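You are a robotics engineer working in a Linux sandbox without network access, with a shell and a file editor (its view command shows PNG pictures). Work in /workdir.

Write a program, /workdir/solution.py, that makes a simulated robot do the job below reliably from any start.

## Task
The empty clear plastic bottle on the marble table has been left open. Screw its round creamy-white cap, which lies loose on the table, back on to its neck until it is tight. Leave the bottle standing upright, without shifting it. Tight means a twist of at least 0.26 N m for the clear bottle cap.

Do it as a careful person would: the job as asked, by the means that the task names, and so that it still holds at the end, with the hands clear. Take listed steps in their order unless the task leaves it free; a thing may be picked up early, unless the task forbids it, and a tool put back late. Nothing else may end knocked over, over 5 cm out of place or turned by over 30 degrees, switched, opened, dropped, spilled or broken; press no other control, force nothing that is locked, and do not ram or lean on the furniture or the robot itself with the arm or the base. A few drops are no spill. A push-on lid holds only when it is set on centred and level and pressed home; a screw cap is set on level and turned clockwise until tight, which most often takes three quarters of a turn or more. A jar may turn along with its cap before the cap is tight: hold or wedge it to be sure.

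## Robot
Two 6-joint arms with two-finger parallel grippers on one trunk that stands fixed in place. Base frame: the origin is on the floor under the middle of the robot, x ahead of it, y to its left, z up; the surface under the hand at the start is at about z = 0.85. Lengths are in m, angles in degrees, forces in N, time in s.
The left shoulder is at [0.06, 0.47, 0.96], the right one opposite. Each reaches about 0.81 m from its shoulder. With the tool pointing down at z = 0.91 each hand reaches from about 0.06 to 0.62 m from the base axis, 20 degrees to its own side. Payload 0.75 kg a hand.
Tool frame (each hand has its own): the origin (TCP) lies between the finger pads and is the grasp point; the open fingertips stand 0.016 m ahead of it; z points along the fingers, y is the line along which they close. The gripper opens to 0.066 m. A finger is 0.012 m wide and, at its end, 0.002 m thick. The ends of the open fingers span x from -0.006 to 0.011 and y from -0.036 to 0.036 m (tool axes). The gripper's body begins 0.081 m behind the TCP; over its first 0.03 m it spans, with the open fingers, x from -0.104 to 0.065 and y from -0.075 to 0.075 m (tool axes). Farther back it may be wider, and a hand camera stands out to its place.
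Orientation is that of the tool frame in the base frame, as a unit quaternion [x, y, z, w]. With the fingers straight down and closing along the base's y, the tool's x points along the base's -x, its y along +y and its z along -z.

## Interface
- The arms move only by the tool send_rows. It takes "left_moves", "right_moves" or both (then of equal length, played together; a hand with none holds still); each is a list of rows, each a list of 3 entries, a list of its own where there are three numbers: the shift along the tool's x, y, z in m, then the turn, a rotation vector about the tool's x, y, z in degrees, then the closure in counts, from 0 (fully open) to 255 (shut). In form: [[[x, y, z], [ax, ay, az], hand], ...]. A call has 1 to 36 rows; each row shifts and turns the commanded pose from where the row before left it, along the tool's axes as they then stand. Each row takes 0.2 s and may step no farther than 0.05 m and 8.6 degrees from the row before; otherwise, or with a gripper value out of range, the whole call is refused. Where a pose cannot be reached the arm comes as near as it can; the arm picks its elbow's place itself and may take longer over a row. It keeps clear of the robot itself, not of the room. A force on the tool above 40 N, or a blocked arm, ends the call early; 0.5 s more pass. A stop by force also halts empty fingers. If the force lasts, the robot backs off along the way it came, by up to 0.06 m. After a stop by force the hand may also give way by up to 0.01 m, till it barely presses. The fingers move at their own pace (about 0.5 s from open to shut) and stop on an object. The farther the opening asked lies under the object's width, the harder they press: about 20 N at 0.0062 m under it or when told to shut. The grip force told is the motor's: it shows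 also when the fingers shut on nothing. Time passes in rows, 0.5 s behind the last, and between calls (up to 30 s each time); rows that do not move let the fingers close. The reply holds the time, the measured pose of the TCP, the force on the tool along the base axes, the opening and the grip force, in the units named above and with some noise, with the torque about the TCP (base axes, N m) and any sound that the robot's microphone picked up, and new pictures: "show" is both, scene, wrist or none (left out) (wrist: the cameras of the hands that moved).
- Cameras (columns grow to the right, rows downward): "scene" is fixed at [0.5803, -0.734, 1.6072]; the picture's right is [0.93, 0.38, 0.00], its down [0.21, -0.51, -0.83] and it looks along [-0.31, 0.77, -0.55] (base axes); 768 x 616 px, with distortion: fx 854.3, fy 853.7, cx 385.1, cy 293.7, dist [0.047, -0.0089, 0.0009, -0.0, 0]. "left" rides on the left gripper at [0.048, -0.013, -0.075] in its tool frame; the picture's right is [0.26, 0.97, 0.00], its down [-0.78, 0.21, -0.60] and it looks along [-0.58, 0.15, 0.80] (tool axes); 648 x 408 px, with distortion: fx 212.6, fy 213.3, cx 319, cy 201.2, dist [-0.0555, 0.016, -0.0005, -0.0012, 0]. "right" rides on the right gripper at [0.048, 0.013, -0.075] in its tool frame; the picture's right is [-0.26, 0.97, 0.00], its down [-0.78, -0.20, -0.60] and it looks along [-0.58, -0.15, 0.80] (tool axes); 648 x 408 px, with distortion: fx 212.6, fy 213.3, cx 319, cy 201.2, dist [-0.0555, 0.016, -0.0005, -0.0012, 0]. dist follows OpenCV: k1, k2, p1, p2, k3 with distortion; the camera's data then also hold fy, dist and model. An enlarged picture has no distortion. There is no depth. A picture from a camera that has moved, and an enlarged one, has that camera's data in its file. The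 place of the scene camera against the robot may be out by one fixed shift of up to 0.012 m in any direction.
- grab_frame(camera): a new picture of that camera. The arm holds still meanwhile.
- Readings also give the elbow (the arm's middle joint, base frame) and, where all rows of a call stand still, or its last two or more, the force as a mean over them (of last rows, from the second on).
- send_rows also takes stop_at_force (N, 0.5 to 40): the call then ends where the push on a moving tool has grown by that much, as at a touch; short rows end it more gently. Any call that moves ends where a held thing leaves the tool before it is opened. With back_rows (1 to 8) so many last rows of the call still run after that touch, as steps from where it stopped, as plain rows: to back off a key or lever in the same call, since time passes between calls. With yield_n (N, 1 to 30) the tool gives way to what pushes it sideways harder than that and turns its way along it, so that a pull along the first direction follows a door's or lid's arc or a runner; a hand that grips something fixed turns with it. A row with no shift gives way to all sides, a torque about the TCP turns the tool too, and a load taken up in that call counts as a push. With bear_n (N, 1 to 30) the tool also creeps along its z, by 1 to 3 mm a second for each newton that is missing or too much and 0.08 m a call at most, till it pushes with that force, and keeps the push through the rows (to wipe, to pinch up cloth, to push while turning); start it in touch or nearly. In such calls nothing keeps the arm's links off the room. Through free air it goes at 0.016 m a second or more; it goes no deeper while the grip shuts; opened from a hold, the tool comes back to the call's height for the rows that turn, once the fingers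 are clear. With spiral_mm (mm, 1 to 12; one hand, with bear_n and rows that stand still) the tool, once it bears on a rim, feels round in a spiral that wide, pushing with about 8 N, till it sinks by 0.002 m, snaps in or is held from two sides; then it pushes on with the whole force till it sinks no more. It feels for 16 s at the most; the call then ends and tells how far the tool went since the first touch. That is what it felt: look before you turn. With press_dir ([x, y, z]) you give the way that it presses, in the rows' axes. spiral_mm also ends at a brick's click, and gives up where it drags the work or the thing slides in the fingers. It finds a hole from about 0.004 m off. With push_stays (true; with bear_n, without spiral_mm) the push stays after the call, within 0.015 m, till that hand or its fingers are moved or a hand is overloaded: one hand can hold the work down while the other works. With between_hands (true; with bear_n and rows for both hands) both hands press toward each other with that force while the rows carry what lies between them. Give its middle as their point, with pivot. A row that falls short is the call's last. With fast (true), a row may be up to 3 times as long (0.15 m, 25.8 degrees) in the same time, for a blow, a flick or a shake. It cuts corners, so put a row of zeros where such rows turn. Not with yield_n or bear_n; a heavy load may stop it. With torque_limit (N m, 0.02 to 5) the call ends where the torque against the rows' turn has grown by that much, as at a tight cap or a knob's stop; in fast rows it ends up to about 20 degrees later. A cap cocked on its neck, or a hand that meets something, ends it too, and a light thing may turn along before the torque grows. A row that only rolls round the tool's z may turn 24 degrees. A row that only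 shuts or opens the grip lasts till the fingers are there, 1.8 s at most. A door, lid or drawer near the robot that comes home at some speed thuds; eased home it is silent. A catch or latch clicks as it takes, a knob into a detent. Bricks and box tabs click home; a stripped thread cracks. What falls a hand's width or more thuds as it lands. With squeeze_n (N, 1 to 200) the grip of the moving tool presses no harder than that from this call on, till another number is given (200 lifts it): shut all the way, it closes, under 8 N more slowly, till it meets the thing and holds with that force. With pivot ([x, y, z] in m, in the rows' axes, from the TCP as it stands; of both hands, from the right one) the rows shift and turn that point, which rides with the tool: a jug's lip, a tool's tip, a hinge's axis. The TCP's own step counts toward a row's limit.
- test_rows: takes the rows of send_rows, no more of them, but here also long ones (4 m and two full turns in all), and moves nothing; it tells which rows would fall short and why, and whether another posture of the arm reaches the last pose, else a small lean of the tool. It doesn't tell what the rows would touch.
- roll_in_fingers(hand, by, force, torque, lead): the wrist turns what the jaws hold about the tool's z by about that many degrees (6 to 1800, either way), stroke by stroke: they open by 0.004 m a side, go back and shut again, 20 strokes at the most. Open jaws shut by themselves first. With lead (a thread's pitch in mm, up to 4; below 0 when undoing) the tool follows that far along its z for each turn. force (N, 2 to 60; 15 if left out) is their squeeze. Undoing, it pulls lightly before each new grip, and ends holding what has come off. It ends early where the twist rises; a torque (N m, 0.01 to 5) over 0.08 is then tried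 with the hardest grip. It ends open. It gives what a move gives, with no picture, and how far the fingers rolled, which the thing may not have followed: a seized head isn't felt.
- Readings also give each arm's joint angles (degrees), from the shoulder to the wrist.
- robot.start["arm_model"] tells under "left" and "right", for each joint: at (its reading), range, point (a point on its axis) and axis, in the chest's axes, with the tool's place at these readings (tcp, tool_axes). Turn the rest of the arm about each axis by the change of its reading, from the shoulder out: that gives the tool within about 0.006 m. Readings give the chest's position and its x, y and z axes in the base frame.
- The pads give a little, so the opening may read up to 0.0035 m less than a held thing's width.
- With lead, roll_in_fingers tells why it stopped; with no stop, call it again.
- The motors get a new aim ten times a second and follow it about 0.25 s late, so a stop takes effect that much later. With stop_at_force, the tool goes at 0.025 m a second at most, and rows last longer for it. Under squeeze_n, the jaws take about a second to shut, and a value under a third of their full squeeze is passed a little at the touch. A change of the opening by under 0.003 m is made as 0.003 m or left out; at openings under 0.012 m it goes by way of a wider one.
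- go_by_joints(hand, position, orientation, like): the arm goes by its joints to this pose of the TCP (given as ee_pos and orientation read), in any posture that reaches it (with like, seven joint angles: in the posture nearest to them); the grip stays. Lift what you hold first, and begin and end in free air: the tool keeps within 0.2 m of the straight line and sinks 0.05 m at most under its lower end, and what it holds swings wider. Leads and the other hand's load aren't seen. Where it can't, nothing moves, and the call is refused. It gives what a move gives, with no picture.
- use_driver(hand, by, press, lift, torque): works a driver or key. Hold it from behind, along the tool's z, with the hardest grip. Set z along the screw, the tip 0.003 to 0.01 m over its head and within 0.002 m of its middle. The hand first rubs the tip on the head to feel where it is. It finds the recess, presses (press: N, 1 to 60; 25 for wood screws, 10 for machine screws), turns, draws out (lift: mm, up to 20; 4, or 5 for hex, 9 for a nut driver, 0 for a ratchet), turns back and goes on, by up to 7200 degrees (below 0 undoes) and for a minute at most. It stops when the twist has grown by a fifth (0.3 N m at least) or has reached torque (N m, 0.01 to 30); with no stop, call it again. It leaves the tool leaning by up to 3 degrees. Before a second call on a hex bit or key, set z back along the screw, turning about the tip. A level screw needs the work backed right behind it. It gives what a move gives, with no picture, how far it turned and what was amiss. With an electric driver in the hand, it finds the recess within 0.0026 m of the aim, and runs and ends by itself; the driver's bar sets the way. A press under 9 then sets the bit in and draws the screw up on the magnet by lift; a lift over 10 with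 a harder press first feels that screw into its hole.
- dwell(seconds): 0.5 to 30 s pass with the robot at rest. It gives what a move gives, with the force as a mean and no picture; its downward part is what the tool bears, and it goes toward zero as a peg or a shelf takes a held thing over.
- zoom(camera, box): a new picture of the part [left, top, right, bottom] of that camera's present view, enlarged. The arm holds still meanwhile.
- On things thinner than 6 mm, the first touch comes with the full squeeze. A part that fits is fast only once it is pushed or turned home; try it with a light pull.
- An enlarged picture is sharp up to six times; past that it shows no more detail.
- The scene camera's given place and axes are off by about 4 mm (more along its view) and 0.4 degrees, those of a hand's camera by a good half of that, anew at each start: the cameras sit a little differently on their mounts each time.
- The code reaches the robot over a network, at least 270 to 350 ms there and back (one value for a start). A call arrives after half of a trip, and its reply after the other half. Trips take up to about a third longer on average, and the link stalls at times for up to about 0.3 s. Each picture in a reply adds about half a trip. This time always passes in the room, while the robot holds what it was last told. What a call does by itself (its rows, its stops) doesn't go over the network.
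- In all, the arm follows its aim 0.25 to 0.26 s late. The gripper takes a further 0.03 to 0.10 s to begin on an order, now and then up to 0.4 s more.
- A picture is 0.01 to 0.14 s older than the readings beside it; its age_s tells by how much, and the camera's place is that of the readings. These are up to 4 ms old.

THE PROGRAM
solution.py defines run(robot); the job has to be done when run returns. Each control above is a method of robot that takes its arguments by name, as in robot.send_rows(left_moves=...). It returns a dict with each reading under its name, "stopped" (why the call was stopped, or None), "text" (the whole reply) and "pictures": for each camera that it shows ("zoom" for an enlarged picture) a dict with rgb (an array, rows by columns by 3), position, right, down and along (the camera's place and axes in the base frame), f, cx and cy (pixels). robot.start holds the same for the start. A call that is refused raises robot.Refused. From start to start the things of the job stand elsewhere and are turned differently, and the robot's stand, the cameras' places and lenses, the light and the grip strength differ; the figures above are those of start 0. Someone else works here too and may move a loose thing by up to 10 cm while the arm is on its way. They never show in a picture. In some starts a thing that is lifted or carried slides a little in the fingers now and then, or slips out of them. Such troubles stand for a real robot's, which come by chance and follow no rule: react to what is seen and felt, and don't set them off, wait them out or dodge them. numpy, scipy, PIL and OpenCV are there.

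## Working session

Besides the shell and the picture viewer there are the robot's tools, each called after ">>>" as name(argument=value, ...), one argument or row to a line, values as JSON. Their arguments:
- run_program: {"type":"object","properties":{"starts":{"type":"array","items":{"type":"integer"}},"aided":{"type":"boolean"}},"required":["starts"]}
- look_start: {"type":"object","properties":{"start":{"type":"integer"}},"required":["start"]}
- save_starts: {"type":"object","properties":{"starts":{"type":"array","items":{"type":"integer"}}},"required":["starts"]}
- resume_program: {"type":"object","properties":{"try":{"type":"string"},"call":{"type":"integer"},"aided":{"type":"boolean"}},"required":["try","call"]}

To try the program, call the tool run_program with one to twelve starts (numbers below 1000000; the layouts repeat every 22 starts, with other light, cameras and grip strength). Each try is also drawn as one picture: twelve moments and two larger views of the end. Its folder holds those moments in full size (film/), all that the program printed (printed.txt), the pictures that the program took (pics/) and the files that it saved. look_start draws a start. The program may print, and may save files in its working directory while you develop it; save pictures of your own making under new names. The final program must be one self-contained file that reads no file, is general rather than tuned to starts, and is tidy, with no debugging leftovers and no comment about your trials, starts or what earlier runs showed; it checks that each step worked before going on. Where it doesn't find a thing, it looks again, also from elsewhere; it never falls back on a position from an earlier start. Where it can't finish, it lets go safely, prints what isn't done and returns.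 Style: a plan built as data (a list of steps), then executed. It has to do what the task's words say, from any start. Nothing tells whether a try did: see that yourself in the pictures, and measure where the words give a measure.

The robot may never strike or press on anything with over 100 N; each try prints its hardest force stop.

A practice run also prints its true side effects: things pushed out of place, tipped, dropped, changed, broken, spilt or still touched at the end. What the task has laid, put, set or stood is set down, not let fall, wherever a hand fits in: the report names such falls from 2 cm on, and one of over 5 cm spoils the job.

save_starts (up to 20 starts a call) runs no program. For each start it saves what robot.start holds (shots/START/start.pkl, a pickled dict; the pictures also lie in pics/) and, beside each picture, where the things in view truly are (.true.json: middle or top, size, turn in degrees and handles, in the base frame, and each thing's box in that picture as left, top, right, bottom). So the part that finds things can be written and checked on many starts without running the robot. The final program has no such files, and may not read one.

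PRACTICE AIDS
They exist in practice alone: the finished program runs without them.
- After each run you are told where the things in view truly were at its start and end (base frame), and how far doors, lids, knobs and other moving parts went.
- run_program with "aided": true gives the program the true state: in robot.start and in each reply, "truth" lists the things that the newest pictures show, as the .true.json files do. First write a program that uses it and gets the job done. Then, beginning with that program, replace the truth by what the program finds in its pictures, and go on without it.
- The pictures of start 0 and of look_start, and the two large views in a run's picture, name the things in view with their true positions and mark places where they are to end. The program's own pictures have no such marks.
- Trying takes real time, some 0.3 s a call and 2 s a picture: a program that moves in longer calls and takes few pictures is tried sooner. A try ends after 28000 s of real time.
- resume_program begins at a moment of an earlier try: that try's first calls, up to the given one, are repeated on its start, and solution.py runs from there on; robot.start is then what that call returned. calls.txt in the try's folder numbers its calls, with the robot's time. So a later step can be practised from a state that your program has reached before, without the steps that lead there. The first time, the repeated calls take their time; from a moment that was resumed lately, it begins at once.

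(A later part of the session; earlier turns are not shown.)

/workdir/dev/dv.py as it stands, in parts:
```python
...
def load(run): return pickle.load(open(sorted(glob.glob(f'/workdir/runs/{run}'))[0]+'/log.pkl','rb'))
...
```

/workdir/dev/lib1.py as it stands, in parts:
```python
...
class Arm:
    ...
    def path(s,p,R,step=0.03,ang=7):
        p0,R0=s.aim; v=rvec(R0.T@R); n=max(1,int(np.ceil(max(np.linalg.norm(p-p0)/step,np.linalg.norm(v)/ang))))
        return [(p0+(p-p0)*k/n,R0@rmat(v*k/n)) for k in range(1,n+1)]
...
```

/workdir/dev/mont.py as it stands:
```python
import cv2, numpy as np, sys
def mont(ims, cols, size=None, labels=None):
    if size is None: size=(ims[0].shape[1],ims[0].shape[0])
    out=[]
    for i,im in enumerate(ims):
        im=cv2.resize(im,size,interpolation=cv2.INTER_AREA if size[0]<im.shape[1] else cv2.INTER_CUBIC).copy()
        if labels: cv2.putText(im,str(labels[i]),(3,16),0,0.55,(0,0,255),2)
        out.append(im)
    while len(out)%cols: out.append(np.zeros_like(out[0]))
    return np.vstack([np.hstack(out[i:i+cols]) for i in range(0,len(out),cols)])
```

>>> run_program(
  starts=[235,236,237,238,239,240,241,242,243,244,245],
)

```text
start 235: the program ran to its end; ended at 279 s after 204 calls; force stops 0; side effects: none; picture: runs/098_start235/film.png
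truly, at the start (base frame, m): clear bottle middle [0.306, -0.032, 0.906], turned 92.0 degrees; clear bottle cap middle [0.47, 0.01, 0.858], turned -90.0 degrees; steel plate middle [0.583, -0.203, 0.864], turned -90.0 degrees; steel plate middle [0.583, -0.202, 0.86], turned -90.0 degrees; short stirring stick middle [0.55, -0.369, 0.896], turned -3.0 degrees; mint-stained paper cup middle [0.545, -0.366, 0.892], turned -90.0 degrees; scale tare button middle [0.544, 0.065, 0.869], slid to -0.0 (shut 0.0, open 0.002); clean paper cup middle [0.55, 0.3, 0.892], turned -80.0 degrees; purple-stained paper cup middle [0.643, -0.333, 0.892], turned -90.0 degrees; orange-stained paper cup middle [0.637, -0.406, 0.892], turned -90.0 degrees; scale middle [0.63, 0.12, 0.859], turned -90.0 degrees
truly, at the end (base frame, m): clear bottle middle [0.313, -0.035, 0.906], turned 93.0 degrees; clear bottle cap middle [0.313, -0.035, 0.957], turned 16.0 degrees; clean paper cup middle [0.55, 0.3, 0.892], turned -80.0 degrees; clean paper cup middle [0.54, 0.395, 0.892], turned -125.0 degrees; short stirring stick middle [0.55, -0.369, 0.896], turned -3.0 degrees; mint-stained paper cup middle [0.545, -0.366, 0.892], turned -90.0 degrees; clean paper cup middle [0.55, 0.49, 0.892], turned -40.0 degrees; steel plate middle [0.583, -0.203, 0.864], turned -90.0 degrees; steel plate middle [0.583, -0.202, 0.86], turned -90.0 degrees; scale tare button middle [0.544, 0.065, 0.869], slid to -0.0 (shut 0.0, open 0.002)
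truly, parts that move: scale tare button slides from 0 (shut) to 2 (open) mm: -0 at the start, -0 to -0 on the way, -0 at the end
The cap is tight on the upright bottle.

start 236: the program ran to its end; ended at 305 s after 215 calls; force stops 0; side effects: none; picture: runs/098_start236/film.png
truly, at the start (base frame, m): clear bottle middle [0.402, -0.127, 0.906], turned 113.0 degrees; clear bottle cap middle [0.47, 0.01, 0.858], turned -90.0 degrees; scale tare button middle [0.544, 0.065, 0.869], slid to -0.0 (shut 0.0, open 0.002); clean paper cup middle [0.55, 0.3, 0.892], turned -80.0 degrees; short stirring stick middle [0.55, -0.369, 0.896], turned -3.0 degrees; mint-stained paper cup middle [0.545, -0.366, 0.892], turned -90.0 degrees; scale middle [0.63, 0.12, 0.859], turned -90.0 degrees; steel plate middle [0.583, -0.203, 0.864], turned -90.0 degrees; steel plate middle [0.583, -0.202, 0.86], turned -90.0 degrees; clean paper cup middle [0.54, 0.395, 0.892], turned -125.0 degrees
truly, at the end (base frame, m): clear bottle middle [0.405, -0.127, 0.906], turned 111.0 degrees; clear bottle cap middle [0.405, -0.127, 0.957], turned -17.0 degrees; clean paper cup middle [0.55, 0.3, 0.892], turned -80.0 degrees; clean paper cup middle [0.54, 0.395, 0.892], turned -125.0 degrees; mint-stained paper cup middle [0.545, -0.366, 0.892], turned -90.0 degrees; clean paper cup middle [0.55, 0.49, 0.892], turned -40.0 degrees; steel plate middle [0.583, -0.203, 0.864], turned -90.0 degrees; scale tare button middle [0.544, 0.065, 0.869], slid to -0.0 (shut 0.0, open 0.002); steel plate middle [0.583, -0.202, 0.86], turned -90.0 degrees
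truly, parts that move: scale tare button slides from 0 (shut) to 2 (open) mm: -0 at the start, -0 to -0 on the way, -0 at the end
The cap is tight on the upright bottle.

start 237: the program ran to its end; ended at 277 s after 208 calls; force stops 0; side effects: none; picture: runs/098_start237/film.png
truly, at the start (base frame, m): clear bottle middle [0.338, -0.158, 0.906], turned 126.0 degrees; clear bottle cap middle [0.52, -0.04, 0.858], turned -90.0 degrees; scale tare button middle [0.594, 0.015, 0.869], slid to -0.0 (shut 0.0, open 0.002); clean paper cup middle [0.6, 0.25, 0.892], turned -80.0 degrees; short stirring stick middle [0.6, -0.419, 0.896], turned -3.0 degrees; mint-stained paper cup middle [0.594, -0.416, 0.892], turned -90.0 degrees; scale middle [0.68, 0.07, 0.859], turned -90.0 degrees; steel plate middle [0.633, -0.253, 0.864], turned -90.0 degrees; steel plate middle [0.633, -0.252, 0.86], turned -90.0 degrees
truly, at the end (base frame, m): clear bottle middle [0.342, -0.158, 0.906], turned 127.0 degrees; clear bottle cap middle [0.342, -0.158, 0.957], turned 8.0 degrees; clean paper cup middle [0.59, 0.345, 0.892], turned -125.0 degrees; clean paper cup middle [0.6, 0.25, 0.892], turned -80.0 degrees; clean paper cup middle [0.6, 0.44, 0.892], turned -40.0 degrees
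truly, parts that move: scale tare button slides from 0 (shut) to 2 (open) mm: -0 at the start, -0 to -0 on the way, -0 at the end
The cap is tight on the upright bottle.

start 238: the program ran to its end; ended at 345 s after 259 calls; force stops 0; side effects: none; picture: runs/098_start238/film.png
truly, at the start (base frame, m): clear bottle middle [0.402, -0.084, 0.906], turned 37.0 degrees; clear bottle cap middle [0.47, 0.06, 0.858], turned -90.0 degrees; scale tare button middle [0.544, 0.115, 0.869], slid to -0.0 (shut 0.0, open 0.002); short stirring stick middle [0.55, -0.319, 0.896], turned -3.0 degrees; mint-stained paper cup middle [0.545, -0.316, 0.892], turned -90.0 degrees; steel plate middle [0.583, -0.153, 0.864], turned -90.0 degrees; steel plate middle [0.583, -0.152, 0.86], turned -90.0 degrees; scale middle [0.63, 0.17, 0.859], turned -90.0 degrees; purple-stained paper cup middle [0.643, -0.283, 0.892], turned -90.0 degrees; clean paper cup middle [0.55, 0.35, 0.892], turned -80.0 degrees; orange-stained paper cup middle [0.637, -0.356, 0.892], turned -90.0 degrees
truly, at the end (base frame, m): clear bottle middle [0.41, -0.159, 0.906], turned 37.0 degrees; clear bottle cap middle [0.41, -0.159, 0.957], turned -22.0 degrees; clean paper cup middle [0.55, 0.35, 0.892], turned -80.0 degrees; short stirring stick middle [0.55, -0.319, 0.896], turned -3.0 degrees; mint-stained paper cup middle [0.545, -0.316, 0.892], turned -90.0 degrees; clean paper cup middle [0.54, 0.445, 0.892], turned -125.0 degrees; scale tare button middle [0.544, 0.115, 0.869], slid to -0.0 (shut 0.0, open 0.002)
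truly, parts that move: scale tare button slides from 0 (shut) to 2 (open) mm: -0 at the start, -0 to -0 on the way, -0 at the end
Could not measure the neck: the bottle is not where it was.
The cap is tight on the upright bottle.

start 239: the program ran to its end; ended at 289 s after 213 calls; force stops 0; side effects: none; picture: runs/098_start239/film.png
truly, at the start (base frame, m): clear bottle middle [0.302, 0.01, 0.906], turned 41.0 degrees; clear bottle cap middle [0.47, 0.01, 0.858], turned -90.0 degrees; scale tare button middle [0.544, 0.065, 0.869], slid to -0.0 (shut 0.0, open 0.002); steel plate middle [0.583, -0.203, 0.864], turned -90.0 degrees; clean paper cup middle [0.55, 0.3, 0.892], turned -80.0 degrees; steel plate middle [0.583, -0.202, 0.86], turned -90.0 degrees; mint-stained paper cup middle [0.544, -0.366, 0.892], turned -90.0 degrees; scale middle [0.63, 0.12, 0.859], turned -90.0 degrees; clean paper cup middle [0.54, 0.395, 0.892], turned -125.0 degrees
truly, at the end (base frame, m): clear bottle middle [0.304, 0.009, 0.906], turned 41.0 degrees; clear bottle cap middle [0.304, 0.009, 0.957], turned -20.0 degrees; mint-stained paper cup middle [0.544, -0.366, 0.892], turned -90.0 degrees; clean paper cup middle [0.55, 0.3, 0.892], turned -80.0 degrees; clean paper cup middle [0.54, 0.395, 0.892], turned -125.0 degrees; steel plate middle [0.583, -0.203, 0.864], turned -90.0 degrees; steel plate middle [0.583, -0.202, 0.86], turned -90.0 degrees
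truly, parts that move: scale tare button slides from 0 (shut) to 2 (open) mm: -0 at the start, -0 to -0 on the way, -0 at the end
The cap is tight on the upright bottle.

start 240: the program ran to its end; ended at 352 s after 251 calls; force stops 0; side effects: none; picture: runs/098_start240/film.png
truly, at the start (base frame, m): clear bottle middle [0.395, 0.004, 0.906], turned 99.0 degrees; clear bottle cap middle [0.47, 0.11, 0.858], turned -90.0 degrees; scale tare button middle [0.544, 0.165, 0.869], slid to -0.0 (shut 0.0, open 0.002); short stirring stick middle [0.55, -0.269, 0.896], turned -3.0 degrees; mint-stained paper cup middle [0.544, -0.266, 0.892], turned -90.0 degrees; steel plate middle [0.583, -0.103, 0.864], turned -90.0 degrees; steel plate middle [0.583, -0.102, 0.86], turned -90.0 degrees; scale middle [0.63, 0.22, 0.859], turned -90.0 degrees; clean paper cup middle [0.55, 0.4, 0.892], turned -80.0 degrees; purple-stained paper cup middle [0.643, -0.233, 0.892], turned -90.0 degrees
truly, at the end (base frame, m): clear bottle middle [0.401, 0.003, 0.906], turned 100.0 degrees; clear bottle cap middle [0.401, 0.003, 0.957], turned -33.0 degrees; short stirring stick middle [0.55, -0.269, 0.896], turned -3.0 degrees; mint-stained paper cup middle [0.544, -0.266, 0.892], turned -90.0 degrees; clean paper cup middle [0.55, 0.4, 0.892], turned -80.0 degrees; scale tare button middle [0.544, 0.165, 0.869], slid to -0.0 (shut 0.0, open 0.002); clean paper cup middle [0.54, 0.495, 0.892], turned -125.0 degrees
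truly, parts that move: scale tare button slides from 0 (shut) to 2 (open) mm: -0 at the start, -0 to -0 on the way, -0 at the end
The cap is tight on the upright bottle.

start 241: the program ran to its end; ended at 297 s after 213 calls; force stops 0; side effects: none; picture: runs/098_start241/film.png
truly, at the start (base frame, m): clear bottle middle [0.412, -0.172, 0.906], turned 129.0 degrees; clear bottle cap middle [0.52, -0.04, 0.858], turned -90.0 degrees; scale tare button middle [0.594, 0.015, 0.869], slid to -0.0 (shut 0.0, open 0.002); short stirring stick middle [0.6, -0.419, 0.896], turned -3.0 degrees; mint-stained paper cup middle [0.594, -0.416, 0.892], turned -90.0 degrees; steel plate middle [0.633, -0.253, 0.864], turned -90.0 degrees; steel plate middle [0.633, -0.252, 0.86], turned -90.0 degrees; clean paper cup middle [0.6, 0.25, 0.892], turned -80.0 degrees; scale middle [0.68, 0.07, 0.859], turned -90.0 degrees
truly, at the end (base frame, m): clear bottle middle [0.414, -0.173, 0.906], turned 129.0 degrees; clear bottle cap middle [0.414, -0.173, 0.957], turned 3.0 degrees; clean paper cup middle [0.59, 0.345, 0.892], turned -125.0 degrees; clean paper cup middle [0.6, 0.25, 0.892], turned -80.0 degrees; short stirring stick middle [0.6, -0.419, 0.896], turned -3.0 degrees; mint-stained paper cup middle [0.594, -0.416, 0.892], turned -90.0 degrees
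truly, parts that move: scale tare button slides from 0 (shut) to 2 (open) mm: -0 at the start, -0 to -0 on the way, -0 at the end
The cap is tight on the upright bottle.

start 242: the program ran to its end; ended at 309 s after 209 calls; force stops 0; side effects: none; picture: runs/098_start242/film.png
truly, at the start (base frame, m): clear bottle middle [0.27, 0.092, 0.906], turned -170.0 degrees; clear bottle cap middle [0.47, 0.06, 0.858], turned -90.0 degrees; scale tare button middle [0.544, 0.115, 0.869], slid to -0.0 (shut 0.0, open 0.002); steel plate middle [0.583, -0.153, 0.864], turned -90.0 degrees; steel plate middle [0.583, -0.152, 0.86], turned -90.0 degrees; clean paper cup middle [0.55, 0.35, 0.892], turned -80.0 degrees; mint-stained paper cup middle [0.544, -0.316, 0.892], turned -90.0 degrees; short stirring stick middle [0.55, -0.319, 0.896], turned -3.0 degrees; clean paper cup middle [0.54, 0.445, 0.892], turned -125.0 degrees; scale middle [0.63, 0.17, 0.859], turned -90.0 degrees
truly, at the end (base frame, m): clear bottle middle [0.275, 0.094, 0.906], turned -170.0 degrees; clear bottle cap middle [0.275, 0.094, 0.957], turned -17.0 degrees; short stirring stick middle [0.55, -0.319, 0.896], turned -3.0 degrees; mint-stained paper cup middle [0.544, -0.316, 0.892], turned -90.0 degrees; clean paper cup middle [0.55, 0.35, 0.892], turned -80.0 degrees; clean paper cup middle [0.54, 0.445, 0.892], turned -125.0 degrees; scale tare button middle [0.544, 0.115, 0.869], slid to -0.0 (shut 0.0, open 0.002); steel plate middle [0.583, -0.153, 0.864], turned -90.0 degrees; steel plate middle [0.583, -0.152, 0.86], turned -90.0 degrees
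truly, parts that move: scale tare button slides from 0 (shut) to 2 (open) mm: -0 at the start, -0 to -0 on the way, -0 at the end
The cap is tight on the upright bottle.

start 243: the program ran to its end; ended at 343 s after 227 calls; force stops 0; side effects: none; picture: runs/098_start243/film.png
truly, at the start (base frame, m): clear bottle middle [0.268, -0.018, 0.906], turned -8.0 degrees; clear bottle cap middle [0.47, -0.04, 0.858], turned -90.0 degrees; scale tare button middle [0.544, 0.015, 0.869], slid to -0.0 (shut 0.0, open 0.002); steel plate middle [0.583, -0.253, 0.864], turned -90.0 degrees; steel plate middle [0.583, -0.252, 0.86], turned -90.0 degrees; clean paper cup middle [0.55, 0.25, 0.892], turned -80.0 degrees; mint-stained paper cup middle [0.545, -0.416, 0.892], turned -90.0 degrees; scale middle [0.63, 0.07, 0.859], turned -90.0 degrees; clean paper cup middle [0.54, 0.345, 0.892], turned -125.0 degrees; purple-stained paper cup middle [0.643, -0.383, 0.892], turned -90.0 degrees
truly, at the end (base frame, m): clear bottle middle [0.267, -0.022, 0.906], turned -8.0 degrees; clear bottle cap middle [0.267, -0.022, 0.957], turned -5.0 degrees; clean paper cup middle [0.54, 0.345, 0.892], turned -125.0 degrees; clean paper cup middle [0.55, 0.25, 0.892], turned -80.0 degrees; short stirring stick middle [0.55, -0.419, 0.896], turned -3.0 degrees; mint-stained paper cup middle [0.545, -0.416, 0.892], turned -90.0 degrees; clean paper cup middle [0.55, 0.44, 0.892], turned -40.0 degrees; steel plate middle [0.583, -0.253, 0.864], turned -90.0 degrees; steel plate middle [0.583, -0.252, 0.86], turned -90.0 degrees
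truly, parts that move: scale tare button slides from 0 (shut) to 2 (open) mm: -0 at the start, -0 to -0 on the way, -0 at the end
The cap is tight on the upright bottle.

start 244: the program ran to its end; ended at 310 s after 240 calls; force stops 0; side effects: none; picture: runs/098_start244/film.png
truly, at the start (base frame, m): clear bottle middle [0.288, -0.084, 0.906], turned -102.0 degrees; clear bottle cap middle [0.47, 0.06, 0.858], turned -90.0 degrees; short stirring stick middle [0.55, -0.319, 0.896], turned -3.0 degrees; mint-stained paper cup middle [0.545, -0.316, 0.892], turned -90.0 degrees; scale tare button middle [0.544, 0.115, 0.869], slid to -0.0 (shut 0.0, open 0.002); steel plate middle [0.583, -0.153, 0.864], turned -90.0 degrees; steel plate middle [0.583, -0.152, 0.86], turned -90.0 degrees; purple-stained paper cup middle [0.643, -0.283, 0.892], turned -90.0 degrees; clean paper cup middle [0.55, 0.35, 0.892], turned -80.0 degrees; scale middle [0.63, 0.17, 0.859], turned -90.0 degrees; orange-stained paper cup middle [0.637, -0.356, 0.892], turned -90.0 degrees; marbled stirring stick middle [0.691, -0.324, 0.906], turned 157.0 degrees
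truly, at the end (base frame, m): clear bottle middle [0.356, -0.127, 0.906], turned -104.0 degrees; clear bottle cap middle [0.356, -0.127, 0.957], turned -14.0 degrees; clean paper cup middle [0.55, 0.35, 0.892], turned -80.0 degrees; short stirring stick middle [0.55, -0.319, 0.896], turned -3.0 degrees; mint-stained paper cup middle [0.545, -0.316, 0.892], turned -90.0 degrees; clean paper cup middle [0.54, 0.445, 0.892], turned -125.0 degrees; scale tare button middle [0.544, 0.115, 0.869], slid to -0.0 (shut 0.0, open 0.002)
truly, parts that move: scale tare button slides from 0 (shut) to 2 (open) mm: -0 at the start, -0 to -0 on the way, -0 at the end
Could not measure the neck: the bottle is not where it was.
The cap is tight on the upright bottle.

start 245: the program ran to its end; ended at 299 s after 214 calls; force stops 0; side effects: none; picture: runs/098_start245/film.png
truly, at the start (base frame, m): clear bottle middle [0.425, -0.131, 0.906], turned 148.0 degrees; clear bottle cap middle [0.52, -0.04, 0.858], turned -90.0 degrees; scale tare button middle [0.594, 0.015, 0.869], slid to -0.0 (shut 0.0, open 0.002); clean paper cup middle [0.6, 0.25, 0.892], turned -80.0 degrees; steel plate middle [0.633, -0.253, 0.864], turned -90.0 degrees; steel plate middle [0.633, -0.252, 0.86], turned -90.0 degrees; short stirring stick middle [0.6, -0.419, 0.896], turned -3.0 degrees; scale middle [0.68, 0.07, 0.859], turned -90.0 degrees; mint-stained paper cup middle [0.595, -0.416, 0.892], turned -90.0 degrees
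truly, at the end (base frame, m): clear bottle middle [0.43, -0.131, 0.906], turned 148.0 degrees; clear bottle cap middle [0.43, -0.131, 0.957], turned -68.0 degrees; clean paper cup middle [0.59, 0.345, 0.892], turned -125.0 degrees; clean paper cup middle [0.6, 0.25, 0.892], turned -80.0 degrees
truly, parts that move: scale tare button slides from 0 (shut) to 2 (open) mm: -0 at the start, -0 to -0 on the way, -0 at the end
The cap is tight on the upright bottle.
```

```bash
cd /workdir && ls runs/098_start244 runs/098_start244/film | tr '\n' ' '; echo; cat runs/098_start244/printed.txt; sed -n 26,40p runs/098_start244/calls.txt | cut -c1-200
```

```text
runs/098_start244: calls.txt film film.png pics printed.txt solution.py  runs/098_start244/film: 00_0s.png 01_18s.png 02_22s.png 03_37s.png 04_52s.png 05_81s.png 06_106s.png 07_135s.png 08_171s.png 09_200s.png 10_253s.png 11_310s.png 
Could not measure the neck: the bottle is not where it was.
The cap is tight on the upright bottle.
26 25.5 s zoom
27 26.1 s zoom
28 27.8 s send_rows
29 28.1 s grab_frame
30 28.5 s zoom
31 30.5 s send_rows
32 30.8 s grab_frame
33 31.2 s zoom
34 33.7 s send_rows
35 35.9 s send_rows
36 37.1 s send_rows
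37 37.5 s grab_frame
38 38.0 s zoom
39 38.8 s zoom
40 39.6 s grab_frame
```

View /workdir/runs/098_start244/film.png

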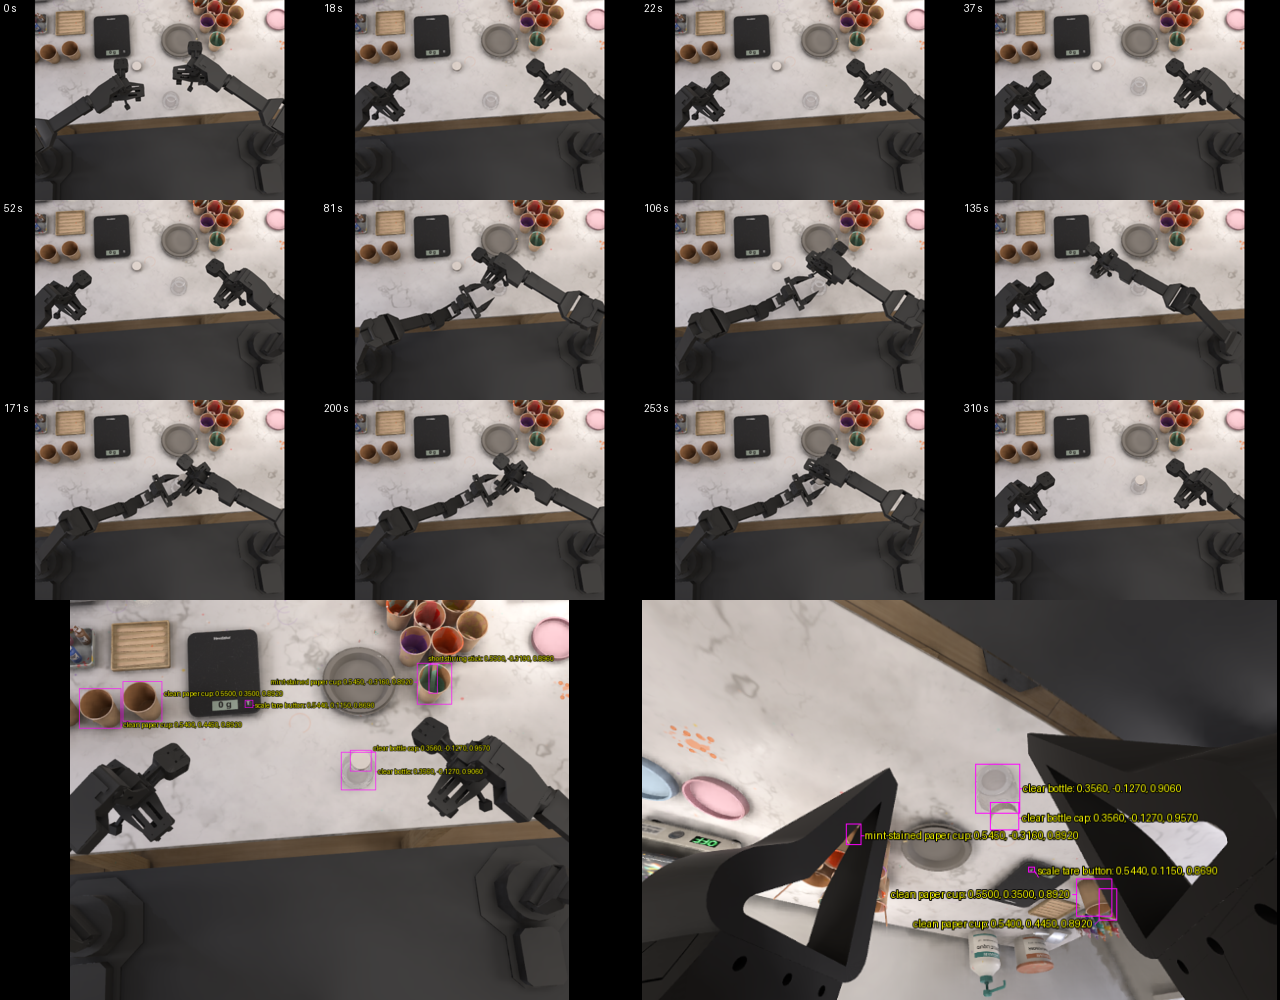

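```bash
cd /workdir && python - <<'P'
import json,glob,cv2,numpy as np,sys
sys.path.insert(0,'dev')
from mont import mont
for run in ('098_start244','098_start238'):
    fs=sorted(f for f in glob.glob(f'runs/{run}/pics/*.png') if 'scene' not in f and 'zoom' not in f)
    print(run,[(f.split('/')[-1],round(json.load(open(f[:-4]+'.json'))['position'][2],3)) for f in fs[:9]])
fs=[f for run in ('098_start244','098_start238') for f in sorted(g for g in glob.glob(f'runs/{run}/pics/*.png') if 'scene' not in g and 'zoom' not in g)[3:8]]
ims=[cv2.resize(cv2.imread(f)[...,::-1],(380,240)) for f in fs]
cv2.imwrite('view/a.png',mont(ims,5,None,[f.split('/')[1][-3:]+' '+f.split('/')[-1] for f in fs]))
P
```

```text
098_start244 [('000_left.png', 1.143), ('000_right.png', 1.144), ('008_right.png', 1.133), ('013_right.png', 1.098), ('027_right.png', 1.126), ('032_right.png', 1.097), ('035_right.png', 1.077), ('046_right.png', 1.128), ('051_right.png', 1.098)]
098_start238 [('000_left.png', 1.144), ('000_right.png', 1.168), ('008_right.png', 1.127), ('013_right.png', 1.089), ('023_right.png', 1.129), ('028_right.png', 1.09), ('031_right.png', 1.067), ('042_right.png', 1.137), ('047_right.png', 1.091)]
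```

View /workdir/view/a.png

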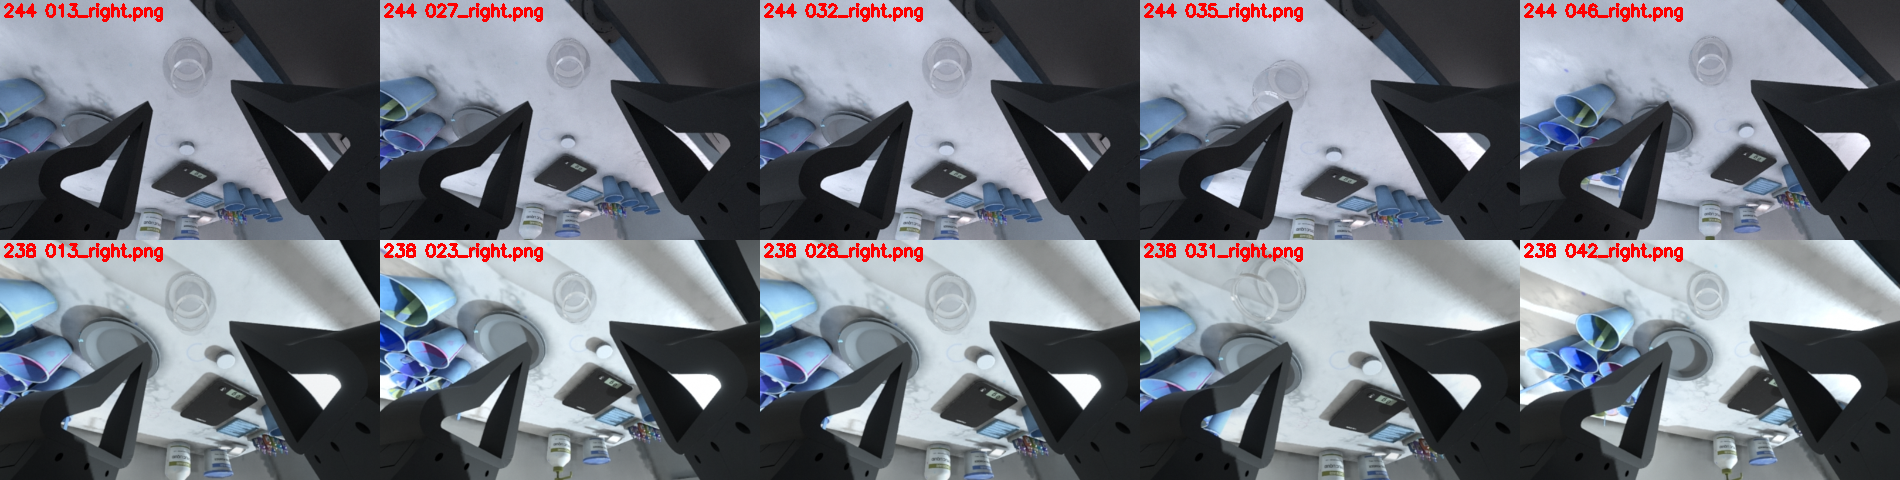

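>>> run_program(
  starts=[246,247,248,249,250,251,252,253,254,255,256],
)

```text
start 246: the program ran to its end; ended at 302 s after 216 calls; force stops 0; side effects: none; picture: runs/099_start246/film.png
truly, at the start (base frame, m): clear bottle middle [0.365, 0.073, 0.906], turned 77.0 degrees; clean paper cup middle [0.55, 0.35, 0.892], turned -80.0 degrees; clean paper cup middle [0.54, 0.445, 0.892], turned -125.0 degrees; scale tare button middle [0.544, 0.115, 0.869], slid to -0.0 (shut 0.0, open 0.002); clear bottle cap middle [0.47, 0.06, 0.858], turned -90.0 degrees; scale middle [0.63, 0.17, 0.859], turned -90.0 degrees; clean paper cup middle [0.55, 0.54, 0.892], turned -40.0 degrees; clean stirring stick middle [0.675, 0.37, 0.855], turned -88.0 degrees; clean stirring stick middle [0.693, 0.367, 0.855], turned -90.0 degrees; steel plate middle [0.583, -0.153, 0.864], turned -90.0 degrees; steel plate middle [0.583, -0.152, 0.86], turned -90.0 degrees; clean stirring stick middle [0.711, 0.372, 0.855], turned -92.0 degrees; stick tray middle [0.72, 0.37, 0.856], turned -90.0 degrees; clean stirring stick middle [0.729, 0.371, 0.855], turned -89.0 degrees; mint-stained paper cup middle [0.545, -0.316, 0.892], turned -90.0 degrees; short stirring stick middle [0.55, -0.319, 0.896], turned -3.0 degrees
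truly, at the end (base frame, m): clear bottle middle [0.368, 0.073, 0.906], turned 77.0 degrees; clear bottle cap middle [0.368, 0.073, 0.957], turned -23.0 degrees; short stirring stick middle [0.55, -0.319, 0.896], turned -3.0 degrees; mint-stained paper cup middle [0.545, -0.316, 0.892], turned -90.0 degrees; clean paper cup middle [0.55, 0.35, 0.892], turned -80.0 degrees; clean paper cup middle [0.54, 0.445, 0.892], turned -125.0 degrees; scale tare button middle [0.544, 0.115, 0.869], slid to -0.0 (shut 0.0, open 0.002); steel plate middle [0.583, -0.153, 0.864], turned -90.0 degrees; steel plate middle [0.583, -0.152, 0.86], turned -90.0 degrees
truly, parts that move: scale tare button slides from 0 (shut) to 2 (open) mm: -0 at the start, -0 to -0 on the way, -0 at the end
The cap is tight on the upright bottle.

start 247: the program ran to its end; ended at 290 s after 200 calls; force stops 0; side effects: none; picture: runs/099_start247/film.png
truly, at the start (base frame, m): clear bottle middle [0.354, -0.072, 0.906], turned 2.0 degrees; clear bottle cap middle [0.47, -0.04, 0.858], turned -90.0 degrees; steel plate middle [0.583, -0.253, 0.864], turned -90.0 degrees; steel plate middle [0.583, -0.252, 0.86], turned -90.0 degrees; short stirring stick middle [0.55, -0.419, 0.896], turned -3.0 degrees; mint-stained paper cup middle [0.545, -0.416, 0.892], turned -90.0 degrees; scale tare button middle [0.544, 0.015, 0.869], slid to -0.0 (shut 0.0, open 0.002); purple-stained paper cup middle [0.643, -0.383, 0.892], turned -90.0 degrees; clean paper cup middle [0.55, 0.25, 0.892], turned -80.0 degrees; orange-stained paper cup middle [0.637, -0.456, 0.892], turned -90.0 degrees; marbled stirring stick middle [0.691, -0.424, 0.906], turned 157.0 degrees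; scale middle [0.63, 0.07, 0.859], turned -90.0 degrees; pink-smeared stirring stick middle [0.726, -0.35, 0.913], turned 161.0 degrees; clean paper cup middle [0.54, 0.345, 0.892], turned -125.0 degrees; pink-stained paper cup middle [0.703, -0.424, 0.892], turned -90.0 degrees
truly, at the end (base frame, m): clear bottle middle [0.354, -0.076, 0.906], turned 2.0 degrees; clear bottle cap middle [0.354, -0.076, 0.957], turned -7.0 degrees; clean paper cup middle [0.54, 0.345, 0.892], turned -125.0 degrees; clean paper cup middle [0.55, 0.25, 0.892], turned -80.0 degrees; mint-stained paper cup middle [0.545, -0.416, 0.892], turned -90.0 degrees; clean paper cup middle [0.55, 0.44, 0.892], turned -40.0 degrees; steel plate middle [0.583, -0.253, 0.864], turned -90.0 degrees; steel plate middle [0.583, -0.252, 0.86], turned -90.0 degrees
truly, parts that move: scale tare button slides from 0 (shut) to 2 (open) mm: -0 at the start, -0 to -0 on the way, -0 at the end
The cap is tight on the upright bottle.

start 248: the program ran to its end; ended at 289 s after 206 calls; force stops 0; side effects: none; picture: runs/099_start248/film.png
truly, at the start (base frame, m): clear bottle middle [0.372, 0.06, 0.906], turned -43.0 degrees; clear bottle cap middle [0.52, 0.01, 0.858], turned -90.0 degrees; scale tare button middle [0.594, 0.065, 0.869], slid to -0.0 (shut 0.0, open 0.002); steel plate middle [0.633, -0.203, 0.864], turned -90.0 degrees; steel plate middle [0.633, -0.202, 0.86], turned -90.0 degrees; clean paper cup middle [0.6, 0.3, 0.892], turned -80.0 degrees
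truly, at the end (base frame, m): clear bottle middle [0.374, 0.063, 0.906], turned -44.0 degrees; clear bottle cap middle [0.374, 0.063, 0.957], turned -23.0 degrees; mint-stained paper cup middle [0.595, -0.366, 0.892], turned -90.0 degrees; clean paper cup middle [0.6, 0.3, 0.892], turned -80.0 degrees; clean paper cup middle [0.59, 0.395, 0.892], turned -125.0 degrees
truly, parts that move: scale tare button slides from 0 (shut) to 2 (open) mm: -0 at the start, -0 to -0 on the way, -0 at the end
The cap is tight on the upright bottle.

start 249: the program ran to its end; ended at 327 s after 235 calls; force stops 0; side effects: none; picture: runs/099_start249/film.png
truly, at the start (base frame, m): clear bottle middle [0.313, -0.14, 0.906], turned -13.0 degrees; clear bottle cap middle [0.52, -0.04, 0.858], turned -90.0 degrees; scale tare button middle [0.594, 0.015, 0.869], slid to -0.0 (shut 0.0, open 0.002); short stirring stick middle [0.6, -0.419, 0.896], turned -3.0 degrees; mint-stained paper cup middle [0.594, -0.416, 0.892], turned -90.0 degrees; clean paper cup middle [0.6, 0.25, 0.892], turned -80.0 degrees; steel plate middle [0.633, -0.253, 0.864], turned -90.0 degrees; steel plate middle [0.633, -0.252, 0.86], turned -90.0 degrees; scale middle [0.68, 0.07, 0.859], turned -90.0 degrees
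truly, at the end (base frame, m): clear bottle middle [0.315, -0.141, 0.906], turned -16.0 degrees; clear bottle cap middle [0.315, -0.141, 0.957], turned -5.0 degrees; clean paper cup middle [0.59, 0.345, 0.892], turned -125.0 degrees; clean paper cup middle [0.6, 0.25, 0.892], turned -80.0 degrees; mint-stained paper cup middle [0.594, -0.416, 0.892], turned -90.0 degrees; clean paper cup middle [0.6, 0.44, 0.892], turned -40.0 degrees
truly, parts that move: scale tare button slides from 0 (shut) to 2 (open) mm: -0 at the start, -0 to -0 on the way, -0 at the end
The cap is tight on the upright bottle.

start 250: the program ran to its end; ended at 409 s after 317 calls; force stops 0; side effects: none; picture: runs/099_start250/film.png
truly, at the start (base frame, m): clear bottle middle [0.251, -0.014, 0.906], turned -170.0 degrees; clear bottle cap middle [0.47, 0.01, 0.858], turned -90.0 degrees; scale tare button middle [0.544, 0.065, 0.869], slid to -0.0 (shut 0.0, open 0.002); clean paper cup middle [0.55, 0.3, 0.892], turned -80.0 degrees; clean paper cup middle [0.54, 0.395, 0.892], turned -125.0 degrees; scale middle [0.63, 0.12, 0.859], turned -90.0 degrees; steel plate middle [0.583, -0.203, 0.864], turned -90.0 degrees; steel plate middle [0.583, -0.202, 0.86], turned -90.0 degrees; mint-stained paper cup middle [0.544, -0.366, 0.892], turned -90.0 degrees; short stirring stick middle [0.55, -0.369, 0.896], turned -3.0 degrees; clean paper cup middle [0.55, 0.49, 0.892], turned -40.0 degrees; clean stirring stick middle [0.675, 0.32, 0.855], turned -88.0 degrees
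truly, at the end (base frame, m): clear bottle middle [0.314, -0.013, 0.906], turned -171.0 degrees; clear bottle cap middle [0.314, -0.013, 0.957], turned -34.0 degrees; clean paper cup middle [0.55, 0.3, 0.892], turned -80.0 degrees; clean paper cup middle [0.54, 0.395, 0.892], turned -125.0 degrees; short stirring stick middle [0.55, -0.369, 0.896], turned -3.0 degrees; mint-stained paper cup middle [0.544, -0.366, 0.892], turned -90.0 degrees; steel plate middle [0.583, -0.203, 0.864], turned -90.0 degrees; clean paper cup middle [0.55, 0.49, 0.892], turned -40.0 degrees; steel plate middle [0.583, -0.202, 0.86], turned -90.0 degrees
truly, parts that move: scale tare button slides from 0 (shut) to 2 (open) mm: -0 at the start, -0 to -0 on the way, -0 at the end
Could not measure the neck: the bottle is not where it was.
The cap is tight on the upright bottle.

start 251: the program ran to its end; ended at 284 s after 216 calls; force stops 0; side effects: none; picture: runs/099_start251/film.png
truly, at the start (base frame, m): clear bottle middle [0.281, -0.053, 0.906], turned 28.0 degrees; clear bottle cap middle [0.47, 0.06, 0.858], turned -90.0 degrees; short stirring stick middle [0.55, -0.319, 0.896], turned -3.0 degrees; steel plate middle [0.583, -0.153, 0.864], turned -90.0 degrees; mint-stained paper cup middle [0.545, -0.316, 0.892], turned -90.0 degrees; steel plate middle [0.583, -0.152, 0.86], turned -90.0 degrees; scale tare button middle [0.544, 0.115, 0.869], slid to -0.0 (shut 0.0, open 0.002); purple-stained paper cup middle [0.643, -0.283, 0.892], turned -90.0 degrees; orange-stained paper cup middle [0.637, -0.356, 0.892], turned -90.0 degrees; clean paper cup middle [0.55, 0.35, 0.892], turned -80.0 degrees; scale middle [0.63, 0.17, 0.859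], turned -90.0 degrees; marbled stirring stick middle [0.691, -0.324, 0.906], turned 157.0 degrees; pink-smeared stirring stick middle [0.726, -0.25, 0.913], turned 161.0 degrees
truly, at the end (base frame, m): clear bottle middle [0.317, -0.12, 0.906], turned 30.0 degrees; clear bottle cap middle [0.317, -0.12, 0.957], turned 2.0 degrees; clean paper cup middle [0.55, 0.35, 0.892], turned -80.0 degrees; short stirring stick middle [0.55, -0.319, 0.896], turned -3.0 degrees; mint-stained paper cup middle [0.545, -0.316, 0.892], turned -90.0 degrees; clean paper cup middle [0.54, 0.445, 0.892], turned -125.0 degrees; scale tare button middle [0.544, 0.115, 0.869], slid to -0.0 (shut 0.0, open 0.002)
truly, parts that move: scale tare button slides from 0 (shut) to 2 (open) mm: -0 at the start, -0 to -0 on the way, -0 at the end
Could not find the bottle: the bottle is not where it was.
The cap is tight on the upright bottle.

start 252: the program ran to its end; ended at 353 s after 255 calls; force stops 0; side effects: none; picture: runs/099_start252/film.png
truly, at the start (base frame, m): clear bottle middle [0.357, 0.051, 0.906], turned 88.0 degrees; clear bottle cap middle [0.47, 0.01, 0.858], turned -90.0 degrees; scale tare button middle [0.544, 0.065, 0.869], slid to -0.0 (shut 0.0, open 0.002); clean paper cup middle [0.55, 0.3, 0.892], turned -80.0 degrees; clean paper cup middle [0.54, 0.395, 0.892], turned -125.0 degrees; steel plate middle [0.583, -0.203, 0.864], turned -90.0 degrees; steel plate middle [0.583, -0.202, 0.86], turned -90.0 degrees; scale middle [0.63, 0.12, 0.859], turned -90.0 degrees; mint-stained paper cup middle [0.544, -0.366, 0.892], turned -90.0 degrees; short stirring stick middle [0.55, -0.369, 0.896], turned -3.0 degrees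; clean paper cup middle [0.55, 0.49, 0.892], turned -40.0 degrees
truly, at the end (base frame, m): clear bottle middle [0.296, 0.076, 0.906], turned 92.0 degrees; clear bottle cap middle [0.296, 0.076, 0.957], turned -11.0 degrees; mint-stained paper cup middle [0.544, -0.366, 0.892], turned -90.0 degrees; clean paper cup middle [0.55, 0.3, 0.892], turned -80.0 degrees; clean paper cup middle [0.54, 0.395, 0.892], turned -125.0 degrees; steel plate middle [0.583, -0.203, 0.864], turned -90.0 degrees; steel plate middle [0.583, -0.202, 0.86], turned -90.0 degrees
truly, parts that move: scale tare button slides from 0 (shut) to 2 (open) mm: -0 at the start, -0 to -0 on the way, -0 at the end
Could not measure the neck: the bottle is not where it was.
The cap is tight on the upright bottle.

start 253: the program ran to its end; ended at 272 s after 198 calls; force stops 0; side effects: none; picture: runs/099_start253/film.png
truly, at the start (base frame, m): clear bottle middle [0.354, -0.112, 0.906], turned -106.0 degrees; clear bottle cap middle [0.47, -0.04, 0.858], turned -90.0 degrees; scale tare button middle [0.544, 0.015, 0.869], slid to -0.0 (shut 0.0, open 0.002); clean paper cup middle [0.55, 0.25, 0.892], turned -80.0 degrees; scale middle [0.63, 0.07, 0.859], turned -90.0 degrees; steel plate middle [0.583, -0.253, 0.864], turned -90.0 degrees; short stirring stick middle [0.55, -0.419, 0.896], turned -3.0 degrees; mint-stained paper cup middle [0.545, -0.416, 0.892], turned -90.0 degrees; steel plate middle [0.583, -0.252, 0.86], turned -90.0 degrees; clean paper cup middle [0.54, 0.345, 0.892], turned -125.0 degrees
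truly, at the end (base frame, m): clear bottle middle [0.357, -0.113, 0.906], turned -107.0 degrees; clear bottle cap middle [0.357, -0.113, 0.957], turned 7.0 degrees; clean paper cup middle [0.54, 0.345, 0.892], turned -125.0 degrees; clean paper cup middle [0.55, 0.25, 0.892], turned -80.0 degrees; short stirring stick middle [0.55, -0.419, 0.896], turned -3.0 degrees; mint-stained paper cup middle [0.545, -0.416, 0.892], turned -90.0 degrees; clean paper cup middle [0.55, 0.44, 0.892], turned -40.0 degrees; steel plate middle [0.583, -0.253, 0.864], turned -90.0 degrees; steel plate middle [0.583, -0.252, 0.86], turned -90.0 degrees
truly, parts that move: scale tare button slides from 0 (shut) to 2 (open) mm: -0 at the start, -0 to -0 on the way, -0 at the end
The cap is tight on the upright bottle.

start 254: the program ran to its end; ended at 310 s after 217 calls; force stops 0; side effects: none; picture: runs/099_start254/film.png
truly, at the start (base frame, m): clear bottle middle [0.287, 0.007, 0.906], turned -57.0 degrees; clear bottle cap middle [0.47, 0.06, 0.858], turned -90.0 degrees; scale tare button middle [0.544, 0.115, 0.869], slid to -0.0 (shut 0.0, open 0.002); steel plate middle [0.583, -0.153, 0.864], turned -90.0 degrees; steel plate middle [0.583, -0.152, 0.86], turned -90.0 degrees; short stirring stick middle [0.55, -0.319, 0.896], turned -3.0 degrees; mint-stained paper cup middle [0.544, -0.316, 0.892], turned -90.0 degrees; clean paper cup middle [0.55, 0.35, 0.892], turned -80.0 degrees; scale middle [0.63, 0.17, 0.859], turned -90.0 degrees
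truly, at the end (base frame, m): clear bottle middle [0.291, 0.009, 0.906], turned -56.0 degrees; clear bottle cap middle [0.291, 0.009, 0.957], turned -30.0 degrees; mint-stained paper cup middle [0.544, -0.316, 0.892], turned -90.0 degrees; clean paper cup middle [0.55, 0.35, 0.892], turned -80.0 degrees; clean paper cup middle [0.54, 0.445, 0.892], turned -125.0 degrees; scale tare button middle [0.544, 0.115, 0.869], slid to -0.0 (shut 0.0, open 0.002); steel plate middle [0.583, -0.153, 0.864], turned -90.0 degrees; steel plate middle [0.583, -0.152, 0.86], turned -90.0 degrees
truly, parts that move: scale tare button slides from 0 (shut) to 2 (open) mm: -0 at the start, -0 to -0 on the way, -0 at the end
The cap is tight on the upright bottle.

start 255: the program ran to its end; ended at 314 s after 224 calls; force stops 0; side effects: none; picture: runs/099_start255/film.png
truly, at the start (base frame, m): clear bottle middle [0.336, 0.031, 0.906], turned -7.0 degrees; clear bottle cap middle [0.52, 0.01, 0.858], turned -90.0 degrees; scale tare button middle [0.594, 0.065, 0.869], slid to -0.0 (shut 0.0, open 0.002); clean paper cup middle [0.6, 0.3, 0.892], turned -80.0 degrees; clean paper cup middle [0.59, 0.395, 0.892], turned -125.0 degrees; scale middle [0.68, 0.12, 0.859], turned -90.0 degrees
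truly, at the end (base frame, m): clear bottle middle [0.335, 0.036, 0.906], turned -8.0 degrees; clear bottle cap middle [0.335, 0.036, 0.957], turned -19.0 degrees; clean paper cup middle [0.6, 0.3, 0.892], turned -80.0 degrees; clean paper cup middle [0.59, 0.395, 0.892], turned -125.0 degrees; short stirring stick middle [0.6, -0.369, 0.896], turned -3.0 degrees; mint-stained paper cup middle [0.595, -0.366, 0.892], turned -90.0 degrees
truly, parts that move: scale tare button slides from 0 (shut) to 2 (open) mm: -0 at the start, -0 to -0 on the way, -0 at the end
The cap is tight on the upright bottle.

start 256: the program ran to its end; ended at 287 s after 211 calls; force stops 0; side effects: none; picture: runs/099_start256/film.png
truly, at the start (base frame, m): clear bottle middle [0.326, -0.063, 0.906], turned 173.0 degrees; clear bottle cap middle [0.52, 0.01, 0.858], turned -90.0 degrees; scale tare button middle [0.594, 0.065, 0.869], slid to -0.0 (shut 0.0, open 0.002); steel plate middle [0.633, -0.203, 0.864], turned -90.0 degrees; steel plate middle [0.633, -0.202, 0.86], turned -90.0 degrees; clean paper cup middle [0.6, 0.3, 0.892], turned -80.0 degrees
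truly, at the end (base frame, m): clear bottle middle [0.327, -0.064, 0.906], turned 172.0 degrees; clear bottle cap middle [0.327, -0.064, 0.957], turned 12.0 degrees; clean paper cup middle [0.6, 0.3, 0.892], turned -80.0 degrees; short stirring stick middle [0.6, -0.369, 0.896], turned -3.0 degrees; mint-stained paper cup middle [0.594, -0.366, 0.892], turned -90.0 degrees; clean paper cup middle [0.59, 0.395, 0.892], turned -125.0 degrees
truly, parts that move: scale tare button slides from 0 (shut) to 2 (open) mm: -0 at the start, -0 to -0 on the way, -0 at the end
The cap is tight on the upright bottle.
```

```bash
cd /workdir && md5sum solution.py runs/099_start256/solution.py runs/098_start235/solution.py && grep -c -i -E "DBG|truth|pickle" solution.py
```

```text
7d99a13464c2e6874d78afa3f8839b33  solution.py
7d99a13464c2e6874d78afa3f8839b33  runs/099_start256/solution.py
7d99a13464c2e6874d78afa3f8839b33  runs/098_start235/solution.py
0
```

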